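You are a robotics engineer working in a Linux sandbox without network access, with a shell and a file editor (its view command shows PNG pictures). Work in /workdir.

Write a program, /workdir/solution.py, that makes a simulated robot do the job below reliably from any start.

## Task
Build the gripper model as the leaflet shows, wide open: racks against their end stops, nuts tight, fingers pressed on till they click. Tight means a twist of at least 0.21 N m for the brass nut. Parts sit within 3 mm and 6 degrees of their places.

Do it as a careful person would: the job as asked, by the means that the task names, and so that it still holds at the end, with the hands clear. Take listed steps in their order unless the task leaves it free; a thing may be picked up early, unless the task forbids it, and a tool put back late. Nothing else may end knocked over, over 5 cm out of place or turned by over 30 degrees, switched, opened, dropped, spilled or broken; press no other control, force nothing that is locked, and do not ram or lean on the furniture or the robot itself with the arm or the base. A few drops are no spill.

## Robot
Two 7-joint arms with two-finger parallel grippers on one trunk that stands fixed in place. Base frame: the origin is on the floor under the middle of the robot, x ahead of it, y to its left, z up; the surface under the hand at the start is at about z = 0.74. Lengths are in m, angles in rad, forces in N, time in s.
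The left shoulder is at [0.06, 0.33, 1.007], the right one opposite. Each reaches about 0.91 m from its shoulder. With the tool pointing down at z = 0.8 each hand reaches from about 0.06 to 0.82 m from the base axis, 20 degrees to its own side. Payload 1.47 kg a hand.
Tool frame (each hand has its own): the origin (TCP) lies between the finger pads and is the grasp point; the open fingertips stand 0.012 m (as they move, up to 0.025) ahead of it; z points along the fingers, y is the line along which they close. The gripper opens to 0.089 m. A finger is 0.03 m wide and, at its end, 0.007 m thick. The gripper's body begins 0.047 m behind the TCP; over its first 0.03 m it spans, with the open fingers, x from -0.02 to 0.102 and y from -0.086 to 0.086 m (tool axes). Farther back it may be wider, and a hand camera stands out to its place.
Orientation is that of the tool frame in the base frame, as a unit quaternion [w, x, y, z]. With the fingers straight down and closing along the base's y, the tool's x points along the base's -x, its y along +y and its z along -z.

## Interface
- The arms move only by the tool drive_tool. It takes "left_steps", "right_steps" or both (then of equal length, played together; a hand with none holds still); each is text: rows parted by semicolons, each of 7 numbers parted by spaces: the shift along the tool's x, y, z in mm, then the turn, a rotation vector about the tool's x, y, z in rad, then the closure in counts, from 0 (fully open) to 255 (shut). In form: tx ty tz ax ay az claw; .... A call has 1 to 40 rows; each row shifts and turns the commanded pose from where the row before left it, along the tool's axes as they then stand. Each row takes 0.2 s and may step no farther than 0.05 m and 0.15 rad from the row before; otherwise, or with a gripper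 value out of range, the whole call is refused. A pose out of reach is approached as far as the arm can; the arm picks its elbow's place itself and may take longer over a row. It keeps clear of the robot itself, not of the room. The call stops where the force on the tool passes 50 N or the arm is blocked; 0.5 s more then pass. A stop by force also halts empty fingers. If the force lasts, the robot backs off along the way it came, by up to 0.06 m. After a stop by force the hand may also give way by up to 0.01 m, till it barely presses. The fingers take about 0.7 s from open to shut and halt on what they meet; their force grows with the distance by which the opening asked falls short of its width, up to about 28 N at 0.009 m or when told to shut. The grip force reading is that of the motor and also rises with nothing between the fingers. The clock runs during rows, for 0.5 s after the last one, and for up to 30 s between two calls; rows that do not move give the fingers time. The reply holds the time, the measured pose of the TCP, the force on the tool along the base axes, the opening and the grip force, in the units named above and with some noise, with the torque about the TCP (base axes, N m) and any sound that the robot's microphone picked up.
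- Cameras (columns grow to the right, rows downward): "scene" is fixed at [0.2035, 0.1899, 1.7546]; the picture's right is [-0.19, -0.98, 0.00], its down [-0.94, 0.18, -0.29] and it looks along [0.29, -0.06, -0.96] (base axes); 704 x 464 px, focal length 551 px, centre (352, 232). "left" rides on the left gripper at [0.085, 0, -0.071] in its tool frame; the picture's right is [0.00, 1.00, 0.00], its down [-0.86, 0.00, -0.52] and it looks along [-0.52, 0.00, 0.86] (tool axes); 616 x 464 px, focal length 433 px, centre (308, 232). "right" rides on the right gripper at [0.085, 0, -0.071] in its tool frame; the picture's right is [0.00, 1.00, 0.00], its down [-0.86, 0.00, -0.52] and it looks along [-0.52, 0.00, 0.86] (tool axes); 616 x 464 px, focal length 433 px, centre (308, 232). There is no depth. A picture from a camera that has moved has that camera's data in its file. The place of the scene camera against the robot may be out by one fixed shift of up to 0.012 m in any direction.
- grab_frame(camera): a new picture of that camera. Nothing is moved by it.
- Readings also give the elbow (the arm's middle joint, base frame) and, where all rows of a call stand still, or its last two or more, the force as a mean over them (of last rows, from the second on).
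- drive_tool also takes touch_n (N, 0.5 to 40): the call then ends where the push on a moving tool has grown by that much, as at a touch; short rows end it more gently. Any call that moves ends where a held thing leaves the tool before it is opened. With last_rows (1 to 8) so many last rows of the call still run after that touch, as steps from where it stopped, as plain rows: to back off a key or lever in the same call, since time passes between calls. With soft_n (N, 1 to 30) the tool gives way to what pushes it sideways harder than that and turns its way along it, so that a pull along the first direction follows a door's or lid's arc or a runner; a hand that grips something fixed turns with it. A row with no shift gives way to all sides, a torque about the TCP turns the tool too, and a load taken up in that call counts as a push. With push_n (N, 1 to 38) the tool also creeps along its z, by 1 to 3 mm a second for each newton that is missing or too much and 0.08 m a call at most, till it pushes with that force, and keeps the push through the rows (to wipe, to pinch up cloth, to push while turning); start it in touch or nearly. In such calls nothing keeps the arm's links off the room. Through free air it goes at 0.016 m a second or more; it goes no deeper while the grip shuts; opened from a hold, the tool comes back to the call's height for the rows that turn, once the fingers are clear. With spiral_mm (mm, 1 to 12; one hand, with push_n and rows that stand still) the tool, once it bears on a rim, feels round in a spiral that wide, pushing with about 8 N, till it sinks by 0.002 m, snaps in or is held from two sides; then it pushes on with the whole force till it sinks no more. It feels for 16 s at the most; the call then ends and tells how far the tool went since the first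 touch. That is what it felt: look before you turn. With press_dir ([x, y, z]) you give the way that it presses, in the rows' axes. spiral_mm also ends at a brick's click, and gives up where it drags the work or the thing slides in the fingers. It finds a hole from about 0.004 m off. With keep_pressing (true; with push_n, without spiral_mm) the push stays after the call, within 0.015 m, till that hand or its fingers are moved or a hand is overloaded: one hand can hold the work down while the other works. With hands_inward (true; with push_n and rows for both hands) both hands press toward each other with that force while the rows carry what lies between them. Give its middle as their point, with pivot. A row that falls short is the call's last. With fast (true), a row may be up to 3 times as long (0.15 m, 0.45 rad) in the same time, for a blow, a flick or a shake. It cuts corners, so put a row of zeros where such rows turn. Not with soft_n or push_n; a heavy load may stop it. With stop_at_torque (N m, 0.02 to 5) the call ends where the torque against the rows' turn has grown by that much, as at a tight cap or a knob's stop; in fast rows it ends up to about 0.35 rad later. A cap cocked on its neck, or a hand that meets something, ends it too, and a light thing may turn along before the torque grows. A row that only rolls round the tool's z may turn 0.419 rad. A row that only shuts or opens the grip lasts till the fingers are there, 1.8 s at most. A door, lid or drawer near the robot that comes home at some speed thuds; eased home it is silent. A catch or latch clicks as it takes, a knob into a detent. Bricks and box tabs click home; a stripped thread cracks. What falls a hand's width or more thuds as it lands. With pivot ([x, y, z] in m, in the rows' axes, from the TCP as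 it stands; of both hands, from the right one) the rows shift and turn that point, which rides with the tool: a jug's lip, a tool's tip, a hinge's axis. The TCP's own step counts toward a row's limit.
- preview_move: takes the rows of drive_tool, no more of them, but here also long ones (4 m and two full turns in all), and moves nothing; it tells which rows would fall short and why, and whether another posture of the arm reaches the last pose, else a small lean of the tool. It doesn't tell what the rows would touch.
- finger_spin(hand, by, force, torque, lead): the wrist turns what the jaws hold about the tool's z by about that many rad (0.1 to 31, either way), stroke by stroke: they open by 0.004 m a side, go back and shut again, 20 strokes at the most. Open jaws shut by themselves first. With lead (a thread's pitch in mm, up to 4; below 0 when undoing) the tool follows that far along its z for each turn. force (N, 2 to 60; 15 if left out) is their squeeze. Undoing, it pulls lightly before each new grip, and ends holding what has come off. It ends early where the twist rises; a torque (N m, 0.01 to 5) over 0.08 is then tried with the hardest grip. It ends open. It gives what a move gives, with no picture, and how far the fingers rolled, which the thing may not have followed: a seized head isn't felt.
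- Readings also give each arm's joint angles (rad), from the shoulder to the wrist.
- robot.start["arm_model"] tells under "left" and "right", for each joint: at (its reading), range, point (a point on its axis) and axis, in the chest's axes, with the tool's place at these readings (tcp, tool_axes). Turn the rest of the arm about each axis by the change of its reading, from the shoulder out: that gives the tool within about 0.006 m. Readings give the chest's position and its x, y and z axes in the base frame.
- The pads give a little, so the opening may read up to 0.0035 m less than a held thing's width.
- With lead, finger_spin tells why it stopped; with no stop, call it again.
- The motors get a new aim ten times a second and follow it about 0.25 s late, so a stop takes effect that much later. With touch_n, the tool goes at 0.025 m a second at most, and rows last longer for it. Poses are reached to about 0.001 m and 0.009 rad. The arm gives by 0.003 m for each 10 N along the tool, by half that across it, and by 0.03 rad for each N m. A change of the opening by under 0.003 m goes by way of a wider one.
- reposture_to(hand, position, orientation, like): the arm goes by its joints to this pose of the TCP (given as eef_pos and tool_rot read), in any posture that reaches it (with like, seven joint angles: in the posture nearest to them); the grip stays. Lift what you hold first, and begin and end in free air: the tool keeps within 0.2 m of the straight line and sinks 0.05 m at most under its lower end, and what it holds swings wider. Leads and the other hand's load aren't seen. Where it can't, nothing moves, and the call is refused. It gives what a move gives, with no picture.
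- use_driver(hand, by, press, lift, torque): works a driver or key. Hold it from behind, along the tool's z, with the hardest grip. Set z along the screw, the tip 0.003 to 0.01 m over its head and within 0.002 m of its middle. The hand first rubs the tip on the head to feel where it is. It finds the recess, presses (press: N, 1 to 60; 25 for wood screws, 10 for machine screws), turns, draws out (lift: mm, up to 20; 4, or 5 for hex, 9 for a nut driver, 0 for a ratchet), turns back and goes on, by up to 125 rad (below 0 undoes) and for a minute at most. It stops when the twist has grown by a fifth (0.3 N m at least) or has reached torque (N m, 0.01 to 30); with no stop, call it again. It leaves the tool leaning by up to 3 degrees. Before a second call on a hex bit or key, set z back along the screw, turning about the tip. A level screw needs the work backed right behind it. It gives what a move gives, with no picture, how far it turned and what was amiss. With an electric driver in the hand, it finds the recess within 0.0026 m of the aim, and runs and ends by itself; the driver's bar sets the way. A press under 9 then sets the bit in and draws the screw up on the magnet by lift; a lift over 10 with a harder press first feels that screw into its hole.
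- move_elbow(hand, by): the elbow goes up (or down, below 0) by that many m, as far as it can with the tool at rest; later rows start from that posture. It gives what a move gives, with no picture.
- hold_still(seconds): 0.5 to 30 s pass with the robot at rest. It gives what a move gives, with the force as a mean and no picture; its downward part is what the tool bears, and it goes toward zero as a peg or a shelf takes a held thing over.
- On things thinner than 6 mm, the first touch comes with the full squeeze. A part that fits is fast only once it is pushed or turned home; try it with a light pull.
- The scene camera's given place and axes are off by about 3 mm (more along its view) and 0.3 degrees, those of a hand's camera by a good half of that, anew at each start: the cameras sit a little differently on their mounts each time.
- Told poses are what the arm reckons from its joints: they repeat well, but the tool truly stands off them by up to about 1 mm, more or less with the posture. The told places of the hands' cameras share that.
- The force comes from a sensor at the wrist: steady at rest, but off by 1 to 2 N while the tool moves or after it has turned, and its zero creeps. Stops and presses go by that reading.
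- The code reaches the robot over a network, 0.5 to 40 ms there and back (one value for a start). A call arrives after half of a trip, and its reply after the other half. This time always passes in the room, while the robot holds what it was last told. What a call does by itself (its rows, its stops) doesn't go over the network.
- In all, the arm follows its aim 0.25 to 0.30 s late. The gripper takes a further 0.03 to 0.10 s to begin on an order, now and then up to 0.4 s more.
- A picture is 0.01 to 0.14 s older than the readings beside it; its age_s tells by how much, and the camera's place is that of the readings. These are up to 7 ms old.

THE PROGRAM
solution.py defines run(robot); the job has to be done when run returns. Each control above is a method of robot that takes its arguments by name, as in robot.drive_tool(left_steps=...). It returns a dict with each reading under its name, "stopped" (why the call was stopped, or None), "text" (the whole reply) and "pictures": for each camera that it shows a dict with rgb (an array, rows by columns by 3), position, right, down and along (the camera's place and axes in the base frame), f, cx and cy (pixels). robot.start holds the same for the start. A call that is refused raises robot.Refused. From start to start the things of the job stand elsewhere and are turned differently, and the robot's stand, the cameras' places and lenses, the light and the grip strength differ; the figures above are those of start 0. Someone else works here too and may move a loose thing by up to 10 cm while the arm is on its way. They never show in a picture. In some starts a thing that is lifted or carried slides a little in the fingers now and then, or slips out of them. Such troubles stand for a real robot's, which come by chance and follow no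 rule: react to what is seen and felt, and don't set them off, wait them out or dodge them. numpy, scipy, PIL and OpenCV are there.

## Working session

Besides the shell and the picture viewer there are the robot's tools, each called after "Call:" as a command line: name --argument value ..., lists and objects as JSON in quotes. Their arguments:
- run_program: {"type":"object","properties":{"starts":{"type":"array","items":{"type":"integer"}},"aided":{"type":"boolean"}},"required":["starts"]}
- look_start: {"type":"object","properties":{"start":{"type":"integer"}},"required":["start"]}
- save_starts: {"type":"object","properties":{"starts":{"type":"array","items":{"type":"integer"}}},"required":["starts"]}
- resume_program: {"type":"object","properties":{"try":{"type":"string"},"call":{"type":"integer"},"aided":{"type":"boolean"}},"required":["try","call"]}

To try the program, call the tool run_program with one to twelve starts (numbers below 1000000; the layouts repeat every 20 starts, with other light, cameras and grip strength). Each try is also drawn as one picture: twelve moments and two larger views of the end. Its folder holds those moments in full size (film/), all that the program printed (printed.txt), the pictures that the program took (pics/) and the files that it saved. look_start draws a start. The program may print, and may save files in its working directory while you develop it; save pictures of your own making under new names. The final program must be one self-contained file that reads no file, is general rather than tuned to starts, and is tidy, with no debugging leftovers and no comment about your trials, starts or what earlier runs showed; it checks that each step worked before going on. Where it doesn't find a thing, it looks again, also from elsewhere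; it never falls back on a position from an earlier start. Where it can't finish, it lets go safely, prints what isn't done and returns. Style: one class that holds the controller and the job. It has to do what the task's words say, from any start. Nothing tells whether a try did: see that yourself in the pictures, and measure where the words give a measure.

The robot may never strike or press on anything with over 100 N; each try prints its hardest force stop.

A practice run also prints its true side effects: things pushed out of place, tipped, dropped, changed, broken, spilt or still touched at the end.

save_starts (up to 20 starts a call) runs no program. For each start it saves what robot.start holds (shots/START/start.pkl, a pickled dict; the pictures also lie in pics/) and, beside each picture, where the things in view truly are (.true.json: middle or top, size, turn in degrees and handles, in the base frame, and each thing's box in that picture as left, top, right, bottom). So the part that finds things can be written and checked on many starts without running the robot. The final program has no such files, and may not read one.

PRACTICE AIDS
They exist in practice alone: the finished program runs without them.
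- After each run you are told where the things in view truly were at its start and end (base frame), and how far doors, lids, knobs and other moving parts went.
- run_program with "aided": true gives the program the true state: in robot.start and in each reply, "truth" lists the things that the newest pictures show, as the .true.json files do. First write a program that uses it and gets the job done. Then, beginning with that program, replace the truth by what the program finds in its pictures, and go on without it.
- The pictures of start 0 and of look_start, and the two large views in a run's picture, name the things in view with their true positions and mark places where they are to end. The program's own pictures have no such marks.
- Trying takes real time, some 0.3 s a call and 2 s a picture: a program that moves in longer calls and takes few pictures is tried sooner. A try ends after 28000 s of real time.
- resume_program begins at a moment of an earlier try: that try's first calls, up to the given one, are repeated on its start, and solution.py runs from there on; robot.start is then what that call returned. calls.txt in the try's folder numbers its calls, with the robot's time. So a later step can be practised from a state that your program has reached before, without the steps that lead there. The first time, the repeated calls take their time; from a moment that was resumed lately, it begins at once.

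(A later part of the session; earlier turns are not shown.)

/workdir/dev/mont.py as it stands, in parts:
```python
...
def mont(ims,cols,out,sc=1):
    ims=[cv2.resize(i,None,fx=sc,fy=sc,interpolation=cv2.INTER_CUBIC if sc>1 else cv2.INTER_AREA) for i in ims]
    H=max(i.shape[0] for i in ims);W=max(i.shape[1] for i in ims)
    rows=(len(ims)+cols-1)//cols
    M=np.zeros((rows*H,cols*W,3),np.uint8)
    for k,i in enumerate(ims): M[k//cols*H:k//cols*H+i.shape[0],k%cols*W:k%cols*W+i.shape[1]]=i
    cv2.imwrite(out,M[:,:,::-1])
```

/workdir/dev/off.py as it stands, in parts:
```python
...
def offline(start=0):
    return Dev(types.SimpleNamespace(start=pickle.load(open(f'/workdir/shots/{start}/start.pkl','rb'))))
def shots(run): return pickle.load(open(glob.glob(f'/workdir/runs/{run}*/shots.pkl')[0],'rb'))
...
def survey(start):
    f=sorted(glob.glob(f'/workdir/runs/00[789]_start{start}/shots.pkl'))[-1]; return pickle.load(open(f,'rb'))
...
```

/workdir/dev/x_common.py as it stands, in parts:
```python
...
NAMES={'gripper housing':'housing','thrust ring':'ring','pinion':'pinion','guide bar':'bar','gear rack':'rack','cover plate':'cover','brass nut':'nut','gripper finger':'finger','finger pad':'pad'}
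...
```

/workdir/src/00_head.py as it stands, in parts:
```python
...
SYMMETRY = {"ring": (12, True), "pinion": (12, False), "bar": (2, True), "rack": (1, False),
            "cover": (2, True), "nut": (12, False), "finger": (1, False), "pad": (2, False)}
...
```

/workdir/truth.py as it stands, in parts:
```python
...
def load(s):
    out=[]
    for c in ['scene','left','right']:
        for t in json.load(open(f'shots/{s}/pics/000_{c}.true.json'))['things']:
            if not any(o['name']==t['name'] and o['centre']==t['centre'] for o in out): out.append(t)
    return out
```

```bash
cd /workdir; cat src/60_plan.py src/70_handle.py src/80_job.py
```

```text
    # ------------------------------------------------------------------ planning

    def things(self, but=None):
        """The models and poses of all that is known to stand on the table."""
        things = self.scenery + [(self.models[part.kind], part.pose) for part in self.loose if part is not but]
        if self.housing is not None:
            things += [(self.models["housing"], self.housing)]
            things += [(self.models[step.kind], self.housing @ step.seat) for step in self.built]
        return things

    def clearance(self, body, pose, things, enough=6.0):
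        """The gap between a body and the table with its things, as far as it is under what is enough."""
        least = min(enough, self.apply(pose, body.corners)[:, 2].min() - TABLE_Z)
        for model, at in things:
            relative = np.linalg.inv(at) @ pose
            for first, second, between in ((body, model, relative), (model, body, np.linalg.inv(relative))):
                corners = self.apply(between, first.corners)
                if least < 0 or (corners.min(0) > second.high + least).any() \
                        or (corners.max(0) < second.low - least).any():
                    break
                points = self.apply(between, first.points)
                points = points[((points > second.low - least) & (points < second.high + least)).all(1)]
                if len(points):
                    least = min(least, *(self.distance(points, planes).min() for planes in second.planes))
        return least

    def grip_clearance(self, grip, pose, play, things):
        """The gap round a hand at a part's pose, both holding it and opened by the play."""
        tool = pose @ grip.pose
        gap = self.clearance(self.hand_model(grip.width + play), tool, things)
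        return min(gap, self.clearance(self.hand_model(grip.width), tool, things)) if gap > 0 else gap

    def floor_at(self, point):
        """The height of the board or the table under a point."""
        return BOARD_Z if (np.abs(self.apply(np.linalg.inv(self.board), point)[:2]) < (150, 320)).all() else TABLE_Z

    def lying(self, model, axes, spot, floor):
        """The pose of a part that rests on a floor with its middle over a spot."""
        middle = axes @ model.middle
        return self.pose((*(spot[:2] - middle[:2]), floor - (model.corners @ axes[2]).min()), axes)

    def usable(self, model, axes):
        """Which of a part's grips keep the hand over the level of the part's lowest point."""
        poses = np.array([grip.pose for grip in model.grips])
        widths = np.array([grip.width for grip in model.grips])
        ups = axes[2] @ poses[:, :3]
        lowest = np.zeros(len(poses))
        for width in set(widths):
            corners = np.vstack([self.hand_model(width + play).corners for play in (0, 12)])
            lowest[widths == width] = (ups[widths == width, :3] @ corners.T).min(1)
        return (lowest + ups[:, 3] > (model.corners @ axes[2]).min() + 1) & (ups[:, 2] < -0.4)

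    def turns_to_upright(self, model):
        """For each rest of a part, its usable grips and the number of regrips that stand the part upright."""
        usable = [self.usable(model, axes) for axes in model.rests]
        turns = [0 if self.lean(model, axes) < 5 else 9 for axes in model.rests]
        for _, first, second in product(range(3), range(len(turns)), range(len(turns))):
            if (usable[first] & usable[second]).any():
                turns[first] = min(turns[first], turns[second] + 1)
        return sorted(zip(turns, model.rests, usable), key=lambda rest: rest[0])

    def lean(self, model, axes):
        """How far a part is from upright."""
        return min(self.angle(axes[:3, :3] @ symmetry[:3, 2], UP) for symmetry in model.symmetries)

    def picks(self, hand, part, grips):
        """Yields those grips with which the hand gets round the part, the best first."""
        things = self.things(but=part)
        itself = [(self.models[part.kind], part.pose)]
        grips = sorted(grips, key=lambda grip: grip.cost + self.strain(hand, part.pose @ grip.pose))
        for play, margin in ((16, 2.5), (9, 0.9)):
            found = 0
            for grip in grips[:250]:
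                tool = part.pose @ grip.pose
                wide = self.hand_model(grip.width + play)
                if self.clearance(wide, tool, itself) > 0.9 and self.grip_clearance(grip, part.pose, play, things) > 0.9 \
                        and all(self.clearance(wide, tool @ self.pose((0, 0, -back)), things + itself) > margin
                                for back in (3, 20, 45)):
                    yield Record(hand=hand, part=part, grip=grip, play=play, tool=tool)
                    found += 1
                    if found == 12:
                        break

    def with_route(self, pick, pose):
        """Completes a plan with the part's goal, if the arm can get from the pick to there."""
        place = pose @ pick.grip.pose
        lift = self.raised(pick.tool, 100)
        stations = [lift, pick.tool, lift, self.raised(place, 70), place]
        if self.reaches(pick.hand, stations):
            return Record(**vars(pick), goal=pose)
        return None

    def plan_direct(self, hand, part, step):
        """A pick from which the part can go straight to its seat."""
        model, things = self.models[part.kind], self.things(but=part)
        grips = [grip for grip in model.grips if (grip.centred or part.kind != "nut")
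                 and self.lean(model, -grip.pose[:3, :3].T) < 1 and (part.pose @ grip.pose)[2, 2] < -0.55]
        previews = 0
        for pick in self.picks(hand, part, grips):
            seats = [self.housing @ step.seat @ symmetry for symmetry in model.symmetries]
            seats = [seat for seat in seats if (seat @ pick.grip.pose)[2, 2] < -0.9]
            for seat in sorted(seats, key=lambda seat: self.strain(hand, seat @ pick.grip.pose))[:6]:
                if self.grip_clearance(pick.grip, seat, RELEASE, things) > 0.9:
                    previews += 1
                    plan = self.with_route(pick, seat)
                    if plan or previews == 12:
                        return plan
                    break
        return None

    def free_spots(self, hand, part):
        """Places on the board with room round them, near the part and in easy reach of the hand."""
        spots = self.apply(self.board, [(x, y, 0) for x in range(-90, 91, 15) for y in range(-260, 261, 20)])
        points = np.vstack([self.apply(pose, model.points[::3]) for model, pose in self.things(but=part)])
        points = points[points[:, 2] > BOARD_Z + 2]
        room = np.array([np.linalg.norm(points[:, :2] - spot[:2], axis=1).min() for spot in spots])
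        cost = (np.linalg.norm(spots - part.pose[:3, 3], axis=1) / 12 - np.minimum(room, 90)
                + np.linalg.norm(spots[:, :2] - (430, 230 * SIDE[hand]), axis=1) / 8)
        chosen = []
        for spot in spots[np.argsort(cost)]:
            if all(np.linalg.norm(spot - other) > 55 for other in chosen):
                chosen.append(spot)
        return chosen[:5]

    def set_downs(self, hand, part, grip, axes, spots):
        """Yields poses on free spots in which the hand can leave a part, the easiest first."""
        model, things = self.models[part.kind], self.things(but=part)
        others = [thing for thing in things if thing[0] is not self.models["board"]]
        for spot in spots:
            poses = [self.lying(model, self.rot(z=yaw) @ axes, spot, BOARD_Z) for yaw in range(0, 360, 20)]
            for pose in sorted(poses, key=lambda pose: self.strain(hand, pose @ grip.pose))[:9]:
                if self.clearance(model, self.raised(pose, 4), others, 14) >= 14 \
                        and self.clearance(self.hand_model(grip.width + 14), self.raised(pose @ grip.pose, 6), others) >= 6:
                    yield pose
                    break

    def plan_regrip(self, hand, part):
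        """A pick and a free spot that bring the part nearer to standing upright in the open."""
        model, spots = self.models[part.kind], self.free_spots(hand, part)
        here = self.usable(model, part.pose[:3, :3])
        previews = 0
        for _, axes, usable in self.turns_to_upright(model):
            grips = [grip for grip, good in zip(model.grips, here & usable) if good]
            for pick in islice(self.picks(hand, part, grips), 8):
                for pose in islice(self.set_downs(hand, part, pick.grip, axes, spots), 2):
                    previews += 1
                    plan = self.with_route(pick, pose)
                    if plan or previews == 30:
                        return plan
        return None

    def route(self, hand, goal):
        """Stations that take the hand, and what it holds, over everything to a pose."""
        things = self.things()
        bodies = [(self.hand_model(self.width(hand)), np.eye(4))]
        if self.held and self.held.hand == hand:
            bodies.append((self.models[self.held.part.kind], np.linalg.inv(self.held.grip)))
        top = max([840.0] + [self.apply(pose, model.corners)[:, 2].max() + 12 for model, pose in things
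                             if model is not self.models.get("leaflet")])
        for extra in (0, 30, 70, 120, 180):
            stations = []
            for pose in (self.tool[hand], goal):
                lowest = min(self.apply(pose @ at, body.corners)[:, 2].min() for body, at in bodies)
                stations.append(self.raised(pose, max(0, top + extra - lowest)))
            poses = self.path(hand, stations, 70)
            poses = poses[len(self.path(hand, stations[:1], 70)) - 1:]
            if all(self.clearance(body, pose @ at, things, 10) >= 10 for pose in poses for body, at in bodies):
                break
        return stations + [goal]

    def travel(self, hand, goal, **options):
        """Moves a hand to a pose, after putting the other hand out of its way."""
        other = HANDS[hand == "left"]
        if np.linalg.norm(self.tool[other][:3, 3] - self.parked(other)[:3, 3]) > 20:
            self.move(other, *self.route(other, self.parked(other)))
        self.move(hand, *self.route(hand, goal), **options)

    def parked(self, hand):
        return self.pose((300, 470 * SIDE[hand], 1060), self.pointing(150 * SIDE[hand]))

    # ------------------------------------------------------------------ handling

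    def pick(self, plan):
        """Takes a part, after a last look at it from just above."""
        hand, part, grip = plan.hand, plan.part, plan.grip
        self.set_opening(hand, grip.width + plan.play)
        self.travel(hand, plan.tool @ self.pose((0, 0, -45)))
        if not self.still_there(part, hand):
            raise RuntimeError(f"the {part.kind} has moved")
        tool = part.pose @ grip.pose
        if self.feel(hand, tool, 5, pace=5) and np.linalg.norm((self.tool[hand] - tool)[:3, 3]) > 2:
            self.move(hand, tool @ self.pose((0, 0, -45)))
            raise RuntimeError(f"the fingers met something on their way to the {part.kind}")
        self.set_opening(hand, 0)
        self.say("gripped", self.width(hand), "of", grip.width, "off", (np.linalg.inv(tool) @ self.tool[hand])[:3, 3], self.force(hand))  # dbg
        if not -2.5 < self.width(hand) - grip.width < 1.6:
            self.let_go(hand, grip.width + plan.play)
            raise RuntimeError(f"the fingers did not close well on the {part.kind}")
        inside = np.linalg.inv(self.tool[hand]) @ part.pose
        inside = self.pose((inside[0, 3], 0, inside[2, 3]), inside[:3, :3])
        inside[1, 3] = np.linalg.inv(grip.pose)[1, 3]
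        inside[:3, :3] = grip.pose[:3, :3].T
        self.loose.remove(part)
        self.held = Record(hand=hand, part=part, width=grip.width, grip=np.linalg.inv(inside))
        self.move(hand, self.raised(self.tool[hand], 20), pace=10)

    def holds(self):
        return self.width(self.held.hand) > self.held.width - 3

    def let_go(self, hand, opening):
        """Opens the fingers and draws them back."""
        self.set_opening(hand, opening)
        self.held = None
        self.move(hand, self.tool[hand] @ self.pose((0, 0, -35)), pace=8)

    def set_down(self, pose):
        """Leaves the held part standing at a pose on the board."""
        held = self.held
        hand = held.hand
        self.travel(hand, self.raised(pose @ held.grip, 18))
        self.check_hold(self.look(hand))
        self.move(hand, self.raised(pose @ held.grip, 8), pace=10)
        self.feel(hand, self.raised(pose @ held.grip, -4), 2.5, pace=2)
        held.part.pose = pose
        self.loose.append(held.part)
        self.let_go(hand, held.width + 12)

    def check_hold(self, view):
        """Finds how the part sits in the fingers now."""
        held = self.held
        if not self.holds():
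            raise RuntimeError(f"the {held.part.kind} slipped out")
        model, tool = self.models[held.part.kind], view.tool
        guess = tool @ np.linalg.inv(held.grip)
        pose, score = self.fit(model, guess, [view], (1.5, 1, 0.03, 0.1, 0.2, 0.3), tool, reaches=(6, 4, 3, 2, 2))
        slid, better = self.fit(model, guess, [view], (5, 1, 5, 0.1, 8, 0.3), tool, reaches=(16, 12, 8, 6, 4, 3, 2, 2))
        self.say("hold", (pose - guess)[:3, 3] @ tool[:3, :3], round(score, 2), "free", (slid - guess)[:3, 3] @ tool[:3, :3], np.degrees(self.rotvec(slid @ np.linalg.inv(guess))) @ tool[:3, :3], round(better, 2))  # dbg
        held.grip = np.linalg.inv(slid if better > score + 0.12 else pose) @ tool

    def hover(self, step, symmetry):
        """Brings the held part just over its seat by sight and returns the tool's pose at the seat."""
        held = self.held
        hand, rise = held.hand, step.entry - step.seat[2, 3]
        seat = step.seat @ symmetry
        self.travel(hand, self.housing @ self.raised(seat, rise + 9) @ held.grip)
        view = self.look(hand)
        self.check_hold(view)
        self.track_housing(view)
        self.move(hand, self.housing @ self.raised(seat, rise + 4) @ held.grip, pace=10, within=0.6)
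        return self.housing @ seat @ held.grip

    def above(self, hand, goal):
        return (self.tool[hand] - goal)[:3, 3] @ self.housing[:3, 2]

    def sink(self, hand, goal, force):
        """Lowers the tool toward a pose, and a little beyond, until it meets a force."""
        self.feel(hand, self.nudged(goal, np.r_[-(2 + 0.35 * force) * self.housing[:3, 2], 0, 0, 0]), force)
        self.say("sink", (self.tool[hand] - goal)[:3, 3], self.force(hand), self.reading[hand + "_torque"], self.sounds())  # dbg
        return self.above(hand, goal)

    def insert(self, hand, goal, left):
        """Lowers the held part to within a height of its seat, feeling for the way where it catches."""
        for _ in range(3):
            if self.sink(hand, goal, 5) < left:
                return True
            stop = self.stay(hand, 3, push_n=9, spiral_mm=3)
            self.say("spiral", (self.tool[hand] - goal)[:3, 3], stop)  # dbg
            if self.above(hand, goal) < left:
                return True
            goal = self.nudged(self.tool[hand], np.r_[-self.above(hand, goal) * self.housing[:3, 2], 0, 0, 0])
        return False

    def sounds(self):
        return [line[:400] for line in self.reading["text"].split("\n") if not line.startswith(("left", "right", "chest", "time_s")) and "as was asked" not in line]

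    # ----------------------------------------------------------------------- job

    def steps(self):
        """The leaflet's steps: a part, its seat on the housing, and the height at which it first meets something."""
        steps = []
        for kind, count, at, yaw, entry in (
                ("ring", 1, (0, 0, 0), 0, 22.5), ("pinion", 1, (0, 0, 8), -4.5, 22.5),
                ("bar", 2, (0, STUD_Y, 0), 0, 32.2), ("rack", 2, (-53.5, 0, 0), 0, 16),
                ("cover", 1, (0, 0, 16), 90, 32.2), ("nut", 2, (0, STUD_Y, 24), 0, 32.2),
                ("finger", 2, (-43, 0, 26), 0, 35.6), ("pad", 2, (-28, 0, 60), 0, 76)):
            seat = self.pose(at, self.rot(z=yaw))
            steps += [Record(kind=kind, seat=self.turned(z=180 * k) @ seat, entry=entry) for k in range(count)]
        return steps
```

```bash
cd /workdir; cat dev/x_common.py dev/x_asm.py dev/off.py dev/d1.py dev/x_survey.py dev/build.py dev/show.py dev/mont.py
```

```text
import pickle
np.set_printoptions(precision=2,suppress=True,linewidth=170)
NAMES={'gripper housing':'housing','thrust ring':'ring','pinion':'pinion','guide bar':'bar','gear rack':'rack','cover plate':'cover','brass nut':'nut','gripper finger':'finger','finger pad':'pad'}
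class Dev(GripperBuilder):
    def __init__(s,robot):
        s.shots=[]; s.truths={}; super().__init__(robot); s.note(robot.start)
    def note(s,o):
        for t in o.get('truth') or []: s.truths[(t['name'],tuple(t['centre']))]=t
        s.last_truth=o.get('truth') or []
    def look(s,hand,tag=None):
        import sys
        o=s.robot.grab_frame(camera=hand); s.note(o)
        s.shots.append(dict(tag=tag or sys._getframe(1).f_code.co_name,cam=hand,pic=o['pictures'][hand],tool=s.tool.get(hand),width=s.width(hand) if hand in HANDS else 0,mount=s.mount[hand].copy(),truth=o.get('truth'),time=s.reading['time_s'],
            housing=s.housing,board=s.board,built=list(map(vars,s.built)),loose=[(p.kind,p.pose) for p in s.loose],held=s.held and (s.held.part.kind,s.held.grip),tone=dict(s.board_tone)))
        return s.make_view(o['pictures'][hand],hand)
    def true_pose(s,t):
        k=NAMES[t['name']]; c=np.array(t['centre'])*1000
        R=s.rot(z=t['yaw']+(90 if k=='cover' else 0))
        return s.pose(c-R@s.models[k].middle,R)
    def save(s): pickle.dump(s.shots,open('shots.pkl','wb'))
    def say(s,*a): print(f"[{s.reading['time_s']:.0f}]",*a)
    def desc(s,T): return f"{T[:3,3]} yaw {np.degrees(np.arctan2(T[1,0],T[0,0])):.1f} tilt {s.angle(T[:3,2],[0,0,1]):.1f}"
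class Aided(Dev):
    def still_there(b,part,hand):
        v=b.look(hand,'pre '+part.kind); m=b.models[part.kind]
        X,sc=b.fit(m,part.pose,part.views+[v],slack=(2,2,.3,.1,.1,3),reaches=(4,3,2,2))
        b.say('pre',(X-part.pose)[:3,3],round(sc,2)); part.pose=X
        return True
    def track_housing(b,v):
        cover=[x for st in b.built for x in b.placed(b.models[st.kind].planes,b.housing@st.seat)]
        if b.held: cover+=b.placed(b.models[b.held.part.kind].planes,v.tool@np.linalg.inv(b.held.grip))
        H2,s2=b.fit(b.models['housing'],b.housing,[v],slack=(5,5,.01,.005,.005,3),cover=cover,reaches=(8,6,4,3,2,2))
        b.say('housing moved (tool axes)',(H2-b.housing)[:3,3]@v.tool[:3,:3],round(yaw_of(H2)-yaw_of(b.housing),2),round(s2,2)); b.housing=H2
def run(robot):
    b=Aided(robot)
    try: go(b)
    finally: b.save()
def yaw_of(T): return np.degrees(np.arctan2(T[1,0],T[0,0]))
def go(b):
    robot=b.robot
    for h in HANDS: b.move(h,b.parked(h))
    V=[]; b.things_={}
    for h in HANDS:
        b.travel(h,b.view_pose(np.array([420,100+SIDE[h]*170,BOARD_Z]),180,PLUMB_VIEW,460)); b.look(h,'survey')
        H=[b.true_pose(t) for t in b.truths.values() if 'housing' in t['name']][0]
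        for hd,p,d in((180,31,280),(95,10,200),(0,0,170),(-15,-20,230),(250,10,200)):
            g=b.view_pose(H[:3,3]+[0,0,10],SIDE[h]*hd,p,d)
            if b.reaches(h,[g]): b.move(h,g); V.append(b.look(h,'housing'))
    B=[t for t in b.truths.values() if 'board' in t['name']][0]
    b.board=b.pose((B['centre'][0]*1000,B['centre'][1]*1000,BOARD_Z)); b.scenery=[(b.models['board'],b.board)]
    b.loose=[Record(kind=NAMES[t['name']],pose=b.true_pose(t)) for t in b.truths.values() if t['name'] in NAMES and 'housing' not in t['name']]
    b.housing=b.calibrate(b.models['housing'],H,V)
    b.say('housing',b.desc(b.housing),'true',b.desc(H),b.mount)
    for step in b.steps():
        for attempt in range(3):
            try: h=one(b,step); break
            except RuntimeError as e:
                b.say('TROUBLE',e,b.sounds()); h=b.lasth; b.held=None; b.set_opening(h,89)
                b.truths={}
                for h in HANDS:
                    b.travel(h,b.view_pose(np.array([420,100+SIDE[h]*170,BOARD_Z]),180,PLUMB_VIEW,460)); b.look(h,'survey')
                b.loose=[Record(kind=NAMES[t['name']],pose=b.true_pose(t)) for t in b.truths.values() if t['name'] in NAMES and 'housing' not in t['name'] and t['centre'][2]<.79]
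    b.travel(h,b.view_pose(b.housing[:3,3]+[0,0,30],SIDE[h]*170,0,220)); b.look(h,'end')
    b.travel(h,b.parked(h))
def one(b,step):
        robot=b.robot
        k=step.kind; part=[p for p in b.loose if p.kind==k][0]
        h='left' if part.pose[1,3]>50 else 'right'; b.lasth=h
        m=b.models[k]; c=b.apply(part.pose,m.middle); part.views=[]
        for hd,p in((170,15),(80,5)):
            b.travel(h,b.view_pose(c,SIDE[h]*hd,p,210)); part.views.append(b.look(h,k))
        T=part.pose; part.pose,sc=b.fit(m,T,part.views,slack=(5,5,.3,.1,.1,10)); b.say('==',k,h,b.desc(part.pose),round(sc,2),'true',b.desc(T))
        plan=b.plan_direct(h,part,step)
        if not plan:
            plan=b.plan_regrip(h,part); b.say('regrip',plan and b.desc(plan.goal)); b.pick(plan); b.set_down(plan.goal); part.views=[]
            for hd,p in((170,15),(80,5)):
                b.travel(h,b.view_pose(part.pose[:3,3],SIDE[h]*hd,p,210)); part.views.append(b.look(h,k))
            part.pose,sc=b.fit(m,part.pose,part.views,slack=(5,5,.3,.1,.1,10)); plan=b.plan_direct(h,part,step)
        b.say('grip',b.apply(plan.grip.pose,[0,0,b.fingertip(plan.grip.width)]),plan.grip.width,plan.play)
        sym=np.linalg.inv(b.housing@step.seat)@plan.goal
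        b.pick(plan); goal=b.hover(step,sym)
        if k=='nut':
            b.sink(h,goal,4)
            for n in range(3):
                stop=b.take(robot.finger_spin(hand=h,by=20,lead=1.25,torque=0.3)); b.say('spin',(b.tool[h]-goal)[:3,3],b.force(h),b.sounds(),stop)
                if stop: break
        elif k in('finger','pad'):
            b.sink(h,goal,4); b.sink(h,goal,10); b.sink(h,goal,25)
        else: b.insert(h,goal,1.5)
        b.let_go(h,plan.grip.width+RELEASE); v=b.look(h,k+' after')
        cover=[x for mm,pp in b.things() for x in b.placed(mm.planes,pp)]
        X,s4=b.fit(m,plan.goal,[v],slack=(2,2,.1,.1,.1,3),cover=cover,reaches=(6,4,3,2,2)); b.say('after',b.desc(np.linalg.inv(b.housing)@X),round(s4,2))
        b.built.append(step); return h
import os
os.environ['OMP_NUM_THREADS']=os.environ['OPENBLAS_NUM_THREADS']='1'
# offline access to the class
import sys,glob,pickle,types,numpy as np,cv2
sys.path.insert(0,'/workdir/dev'); sys.path.insert(0,'/workdir')
from mont import mont
src=''.join(open(f).read() for f in sorted(glob.glob('/workdir/src/[0-8]*.py')))+open('/workdir/dev/x_common.py').read()
exec(compile(src,'built','exec'))
def offline(start=0):
    return Dev(types.SimpleNamespace(start=pickle.load(open(f'/workdir/shots/{start}/start.pkl','rb'))))
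def shots(run): return pickle.load(open(glob.glob(f'/workdir/runs/{run}*/shots.pkl')[0],'rb'))
def view(b,s):
    if 'mount' in s: b.mount[s['cam']]=s['mount'].copy()
    b.tool[s['cam']]=s['tool']; b.reading[s['cam']+'_width']=s['width']/1000
    return b.make_view(s['pic'],s['cam'])
def overlay(b,items,v,scale=3,gam=.7,box=None,cover=(),pad=10):
    U=[]
    for m,T in items:
        i=b.visible(m,T,v,cover); U.append(b.project(v,b.apply(T,m.points[i])))
    uv=np.vstack(U)
    if not len(uv): return v.rgb[::4,::4]
    lo=np.maximum(uv.min(0)-pad,0).astype(int); hi=np.minimum(uv.max(0)+pad,v.rgb.shape[1::-1]).astype(int)
    if box: lo,hi=np.array(box[:2]),np.array(box[2:])
    im=(255*(v.rgb[lo[1]:hi[1],lo[0]:hi[0]]/255.)**gam).astype(np.uint8)
    im=cv2.resize(im,None,fx=scale,fy=scale,interpolation=cv2.INTER_CUBIC)
    for k,u in enumerate(U):
        for p in (u-lo+.5)*scale-.5: cv2.circle(im,tuple(int(x) for x in np.round(p*16)),14,[(255,0,0),(0,255,0),(0,255,255),(255,0,255)][k%4],-1,cv2.LINE_AA,4)
    return im
def dims(b,make,d,T,views,rounds=4,cover=()):
    d=dict(d)
    for r in range(rounds):
        T,sc=b.fit(make(d),T,views,cover=cover,reaches=(8,6,4,3,2,2) if r==0 else (3,2,2))
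        for k in d:
            xs=np.arange(-4,5)*(0.4 if r<2 else 0.15); ys=[]
            for x in xs:
                m=make({**d,k:d[k]+x}); ys.append(b.fit(m,T,views,cover=cover,reaches=(2,2))[1])
            ys=np.array(ys); w=np.exp((ys-ys.max())/0.004); d[k]=round(d[k]+(w*xs).sum()/w.sum(),2)
    return d,T,sc
def survey(start):
    f=sorted(glob.glob(f'/workdir/runs/00[789]_start{start}/shots.pkl'))[-1]; return pickle.load(open(f,'rb'))
cv2.setNumThreads(1)
from off import *
import time
b=offline(); print({k:len(b.models[k].attitudes) for k in SYMMETRY})
for st in map(int,sys.argv[1:]):
    D=survey(st); B=[t for t in D['things'] if 'board' in t['name']][0]['centre']
    b.board=b.pose((B[0]*1000,B[1]*1000,752)); b.board_tone={}; b.loose=[]
    b.housing=b.true_pose([t for t in D['things'] if 'housing' in t['name']][0])
    t0=time.time(); V=[b.colour(view(b,s)) for s in D['shots'] if s['tag']=='survey']
    left=b.spot_parts(V,[s.kind for s in b.steps()]); msg=[]
    for p in b.loose:
        ts=[t for t in D['things'] if NAMES.get(t['name'])==p.kind]
        d,t=min([(np.linalg.norm(np.array(t['centre'])*1000-b.centre(p)),t) for t in ts],key=lambda x:x[0]) if ts else (99,{'tilt':0})
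        if d>6 or p.score<.6: msg.append(f"{p.kind} {p.score:.2f} err {d:.0f} tilt {t['tilt']} at {b.centre(p).round()}")
    print(st,f'{time.time()-t0:.0f}s','missing',left,msg,flush=True)
import pickle
def run(robot):
    b=GripperBuilder(); b.robot=robot; b.tool={}; b.take(robot.start); b.aim=dict(b.tool); b.claw={h:0 for h in HANDS}
    shots=[]; things={}
    def note(o):
        for t in o.get('truth') or []: things[(t['name'],tuple(t['centre']))]=t
    def snap(h,tag):
        o=robot.grab_frame(camera=h); note(o); shots.append(dict(tag=tag,cam=h,pic=o['pictures'][h],tool=b.tool[h],width=b.width(h)))
    note(robot.start)
    park={h:b.pose((330,SIDE[h]*450,1060),b.pointing(SIDE[h]*150)) for h in HANDS}
    for h in HANDS: b.move(h,park[h])
    for h in HANDS:
        b.move(h,b.view_pose(np.array([470,50+SIDE[h]*190,BOARD_Z]),180,PLUMB_VIEW,480)); snap(h,'first')
        B=np.array([t for k,t in things.items() if 'board' in k[0]][0]['centre'])*1000
        for y in (100,300):
            b.move(h,b.view_pose(np.array([B[0],B[1]+SIDE[h]*y,BOARD_Z]),180,PLUMB_VIEW,400)); snap(h,'survey')
        print(h,b.reading[h+'_joint angles'])
        b.move(h,park[h])
    pickle.dump(dict(shots=shots,things=list(things.values())),open('shots.pkl','wb'))
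import sys,glob
src=''.join(open(f).read() for f in sorted(glob.glob('/workdir/src/[0-9]*.py')))
for f in sys.argv[1:]: src+='\n'+open(f).read()
open('/workdir/solution.py','w').write(src)
compile(src,'solution.py','exec')
import sys,pickle
sys.path.insert(0,'/workdir/dev')
from mont import mont
import numpy as np
def show(run,sel,cols=4,crop=None,sc=1,out='/workdir/v/a.png',gam=1):
    S=pickle.load(open(f'/workdir/runs/{run}/shots.pkl','rb'))
    ims=[s['pic']['rgb'] for i,s in enumerate(S) if (sel in s['tag'] if isinstance(sel,str) else i in sel)]
    if crop: ims=[i[crop[1]:crop[3],crop[0]:crop[2]] for i in ims]
    ims=[(255*(i/255.)**gam).astype(np.uint8) for i in ims]
    mont(ims,cols,out,sc); return [(i,s['tag']) for i,s in enumerate(S)]
import sys,pickle,cv2,numpy as np
def mont(ims,cols,out,sc=1):
    ims=[cv2.resize(i,None,fx=sc,fy=sc,interpolation=cv2.INTER_CUBIC if sc>1 else cv2.INTER_AREA) for i in ims]
    H=max(i.shape[0] for i in ims);W=max(i.shape[1] for i in ims)
    rows=(len(ims)+cols-1)//cols
    M=np.zeros((rows*H,cols*W,3),np.uint8)
    for k,i in enumerate(ims): M[k//cols*H:k//cols*H+i.shape[0],k%cols*W:k%cols*W+i.shape[1]]=i
    cv2.imwrite(out,M[:,:,::-1])
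```

```bash
cd /workdir/dev; cat > s1.py <<'E'
from off import *
ims=[]
for st in (0,3,18,15):
    s=pickle.load(open(f'/workdir/shots/{st}/start.pkl','rb')); ims.append(s['pictures']['scene']['rgb'])
mont(ims,2,'/workdir/v/a.png')
ims=[]
for st in (23,38):
    D=survey(st); ims+=[s['pic']['rgb'] for s in D['shots']]
mont(ims,3,'/workdir/v/b.png',0.8)
E
python3 s1.py
```

```text
(no output)
```

View /workdir/v/a.png

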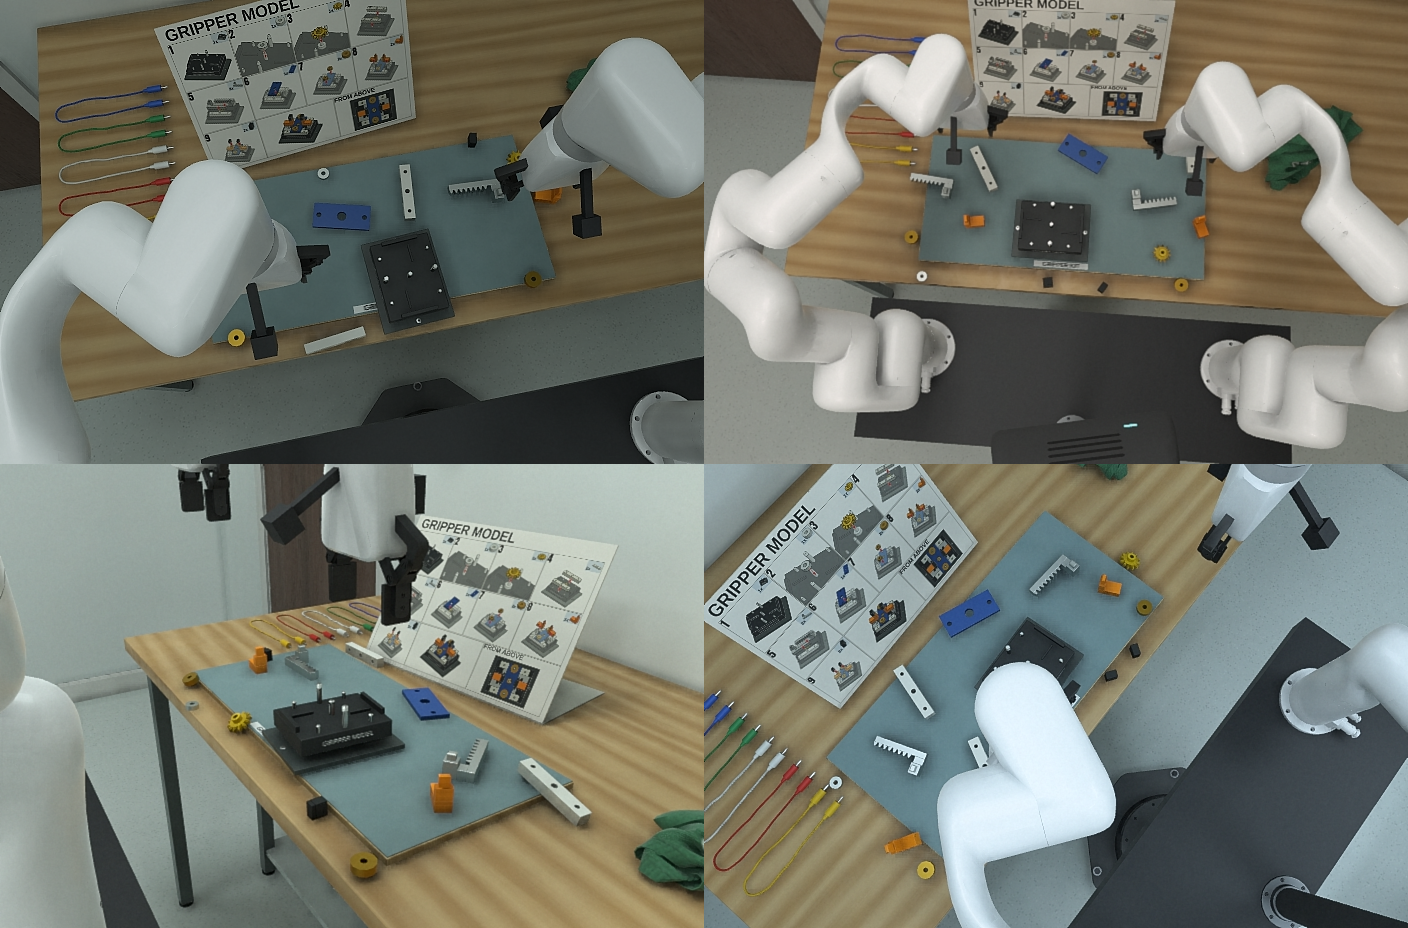

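View /workdir/v/b.png

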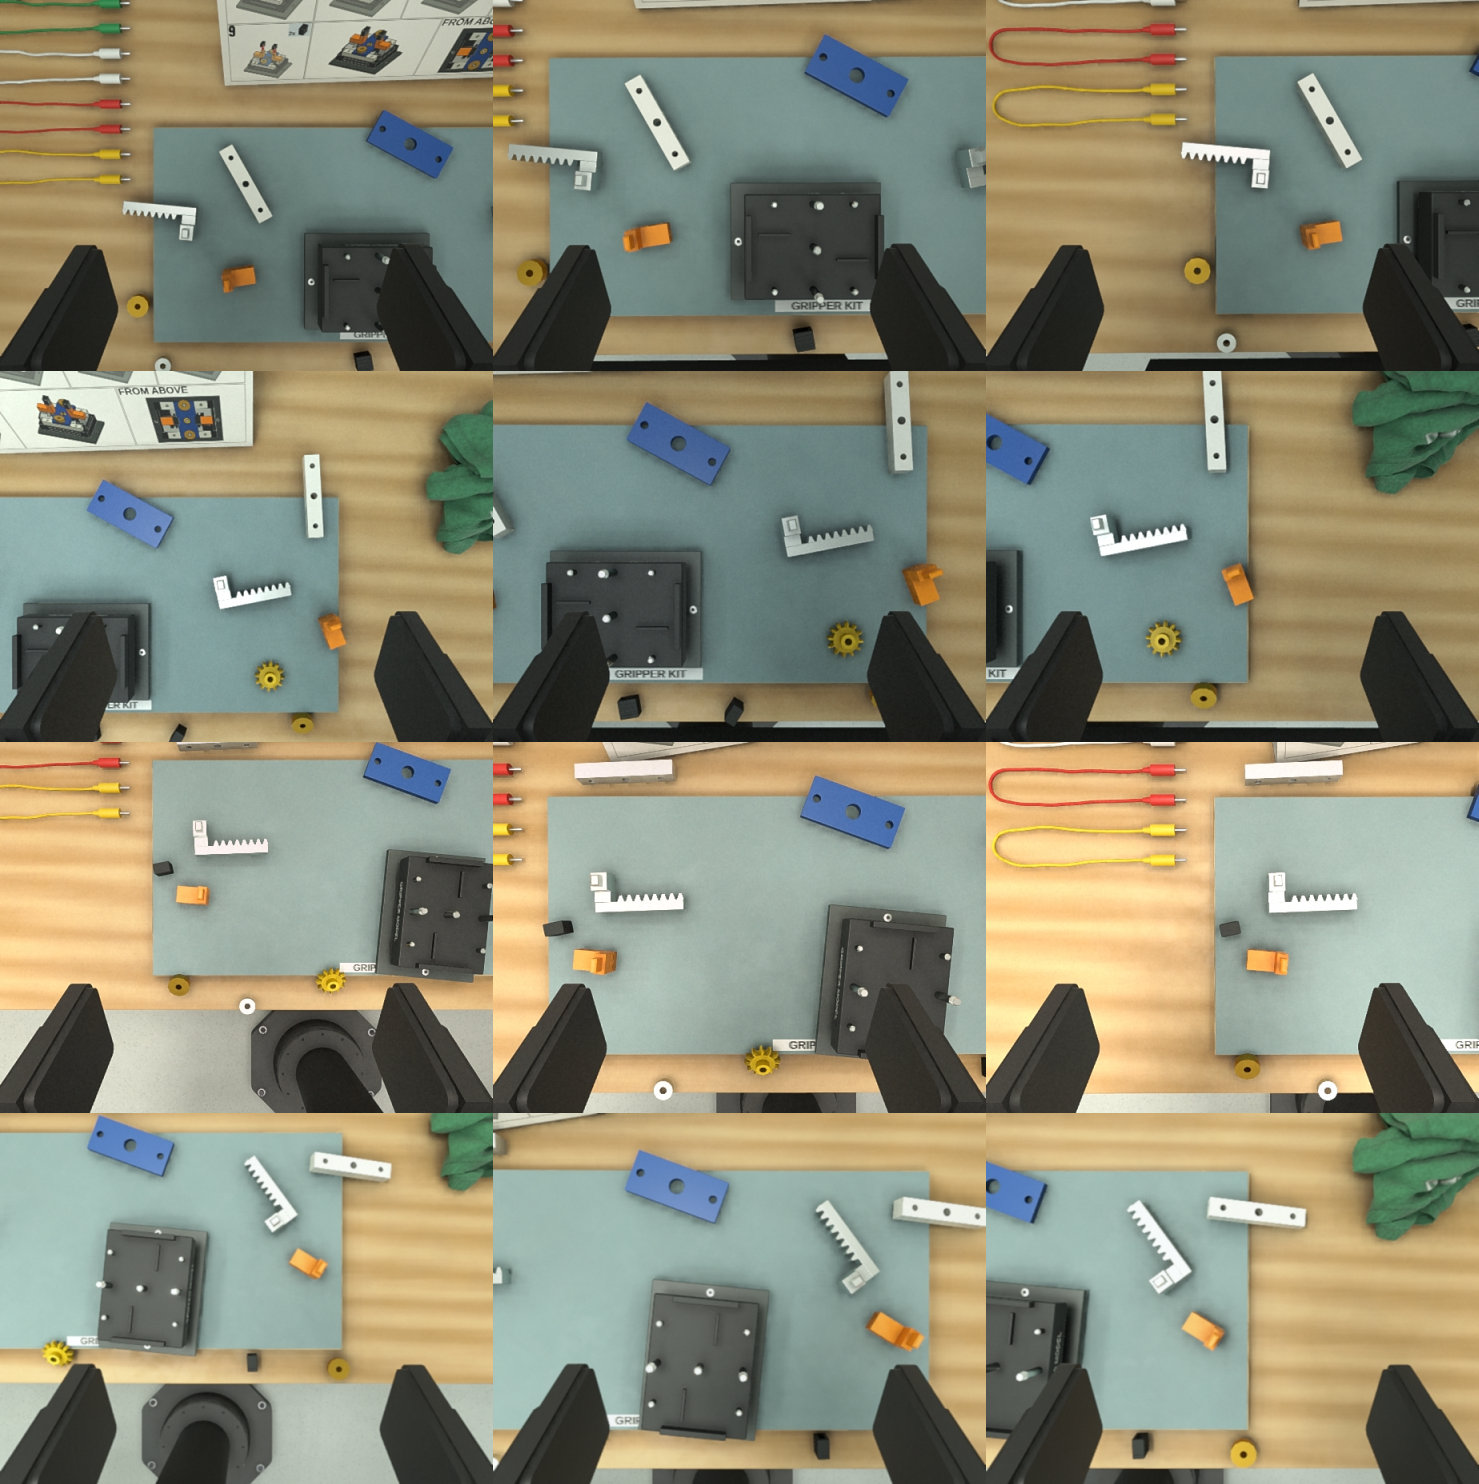

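```bash
cd /workdir/dev; cat > s2.py <<'E'
from off import *
S=shots('004'); print([(i,s['tag']) for i,s in enumerate(S)])
S2=shots('014'); print([(i,s['tag']) for i,s in enumerate(S2)])
ims=[s['pic']['rgb'][152:312,228:388] for s in S+S2 if s['tag'] in('pad','finger pad') or 'pad' in s['tag'] and 'pre' not in s['tag'] and 'after' not in s['tag']]
ims=[(255*(i/255.)**.55).astype(np.uint8) for i in ims]
mont(ims,5,'/workdir/v/a.png',1.8)
b=offline(); print({k:(len(b.models[k].rests),len(b.models[k].attitudes),len(b.models[k].grips)) for k in SYMMETRY})
for st in range(20,40):
    D=survey(st); print(st-20,[(NAMES[t['name']],t['tilt']) for t in D['things'] if t['name'] in NAMES and t['tilt']>2], [(t['name'],np.round(t['centre'],3),t['yaw']) for t in D['things'] if 'housing' in t['name']][0][1:])
E
python3 s2.py
```

```text
[(0, 'housing'), (1, 'housing'), (2, 'housing'), (3, 'housing'), (4, 'housing'), (5, 'housing'), (6, 'housing'), (7, 'housing'), (8, 'housing'), (9, 'housing'), (10, 'housing'), (11, 'rack'), (12, 'rack'), (13, 'rack'), (14, 'rack'), (15, 'rack'), (16, 'finger'), (17, 'finger'), (18, 'finger'), (19, 'finger'), (20, 'finger'), (21, 'nut'), (22, 'nut'), (23, 'nut'), (24, 'pad'), (25, 'pad'), (26, 'pad'), (27, 'bar'), (28, 'bar'), (29, 'bar'), (30, 'ring'), (31, 'ring'), (32, 'ring'), (33, 'pinion'), (34, 'pinion'), (35, 'pinion'), (36, 'pinion'), (37, 'rack'), (38, 'rack'), (39, 'rack'), (40, 'rack'), (41, 'pad'), (42, 'pad'), (43, 'pad'), (44, 'pad'), (45, 'cover'), (46, 'cover')]
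[(0, 'survey'), (1, 'housing'), (2, 'housing'), (3, 'housing'), (4, 'housing'), (5, 'housing'), (6, 'survey'), (7, 'housing'), (8, 'housing'), (9, 'housing'), (10, 'housing'), (11, 'housing'), (12, 'ring'), (13, 'ring'), (14, 'pre ring'), (15, ''), (16, 'ring after'), (17, 'pinion'), (18, 'pinion'), (19, 'pre pinion'), (20, ''), (21, 'pinion after'), (22, 'bar'), (23, 'bar'), (24, 'pre bar'), (25, ''), (26, 'bar after'), (27, 'bar'), (28, 'bar'), (29, 'pre bar'), (30, ''), (31, 'bar after'), (32, 'rack'), (33, 'rack'), (34, 'pre rack'), (35, ''), (36, 'rack after'), (37, 'rack'), (38, 'rack'), (39, 'pre rack'), (40, ''), (41, 'rack after'), (42, 'cover'), (43, 'cover'), (44, 'pre cover'), (45, ''), (46, 'cover after'), (47, 'nut'), (48, 'nut'), (49, 'pre nut'), (50, ''), (51, 'nut after'), (52, 'nut'), (53, 'nut'), (54, 'pre nut'), (55, ''), (56, 'nut after'), (57, 'finger'), (58, 'finger'), (59, 'pre finger'), (60, ''), (61, 'finger after'), (62, 'finger'), (63, 'finger'), (64, 'pre finger'), (65, ''), (66, 'finger after'), (67, 'pad'), (68, 'pad'), (69, 'pre pad'), (70, ''), (71, 'pad after'), (72, 'pad'), (73, 'pad'), (74, 'pre pad'), (75, ''), (76, 'pad after'), (77, 'end')]
{'ring': (26, 32, 4320), 'pinion': (2, 4, 8640), 'bar': (6, 90, 2000), 'rack': (5, 300, 2368), 'cover': (6, 90, 800), 'nut': (14, 34, 6072), 'finger': (6, 180, 3600), 'pad': (6, 90, 2400)}
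0 [('bar', 90), ('pad', 90)] (array([0.4 , 0.05, 0.79]), 3.0)
1 [('pinion', 25), ('bar', 12), ('nut', 90), ('finger', 90)] (array([0.48, 0.05, 0.79]), -80.0)
2 [('nut', 22)] (array([0.47, 0.05, 0.79]), -90.0)
3 [('pad', 90), ('nut', 22)] (array([0.34, 0.08, 0.79]), 90.0)
4 [('ring', 50), ('nut', 21)] (array([0.42, 0.05, 0.79]), -90.0)
5 [] (array([ 0.31, -0.02,  0.79]), 70.0)
6 [('finger', 22)] (array([0.42, 0.03, 0.79]), -94.0)
7 [('pinion', 34), ('nut', 21)] (array([0.47, 0.15, 0.79]), -90.0)
8 [('ring', 49)] (array([0.47, 0.15, 0.79]), -90.0)
9 [('pinion', 17), ('pad', 90)] (array([0.47, 0.1 , 0.79]), -90.0)
10 [] (array([0.36, 0.11, 0.79]), -2.0)
11 [] (array([0.38, 0.1 , 0.79]), -90.0)
12 [('bar', 6), ('nut', 50)] (array([ 0.49, -0.02,  0.79]), -47.0)
13 [('pad', 90), ('finger', 90)] (array([0.41, 0.07, 0.79]), -45.0)
14 [('pad', 90)] (array([0.47, 0.  , 0.79]), -90.0)
15 [('ring', 180), ('pinion', 18), ('finger', 23)] (array([ 0.51, -0.04,  0.79]), 94.0)
16 [('pinion', 34), ('finger', 90)] (array([0.39, 0.01, 0.79]), 103.0)
17 [('bar', 6)] (array([0.45, 0.09, 0.79]), 4.0)
18 [('pinion', 28), ('bar', 90), ('bar', 11), ('pad', 90), ('nut', 23)] (array([ 0.48, -0.01,  0.79]), 175.0)
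19 [('nut', 46), ('nut', 55)] (array([0.44, 0.14, 0.79]), 89.0)
```

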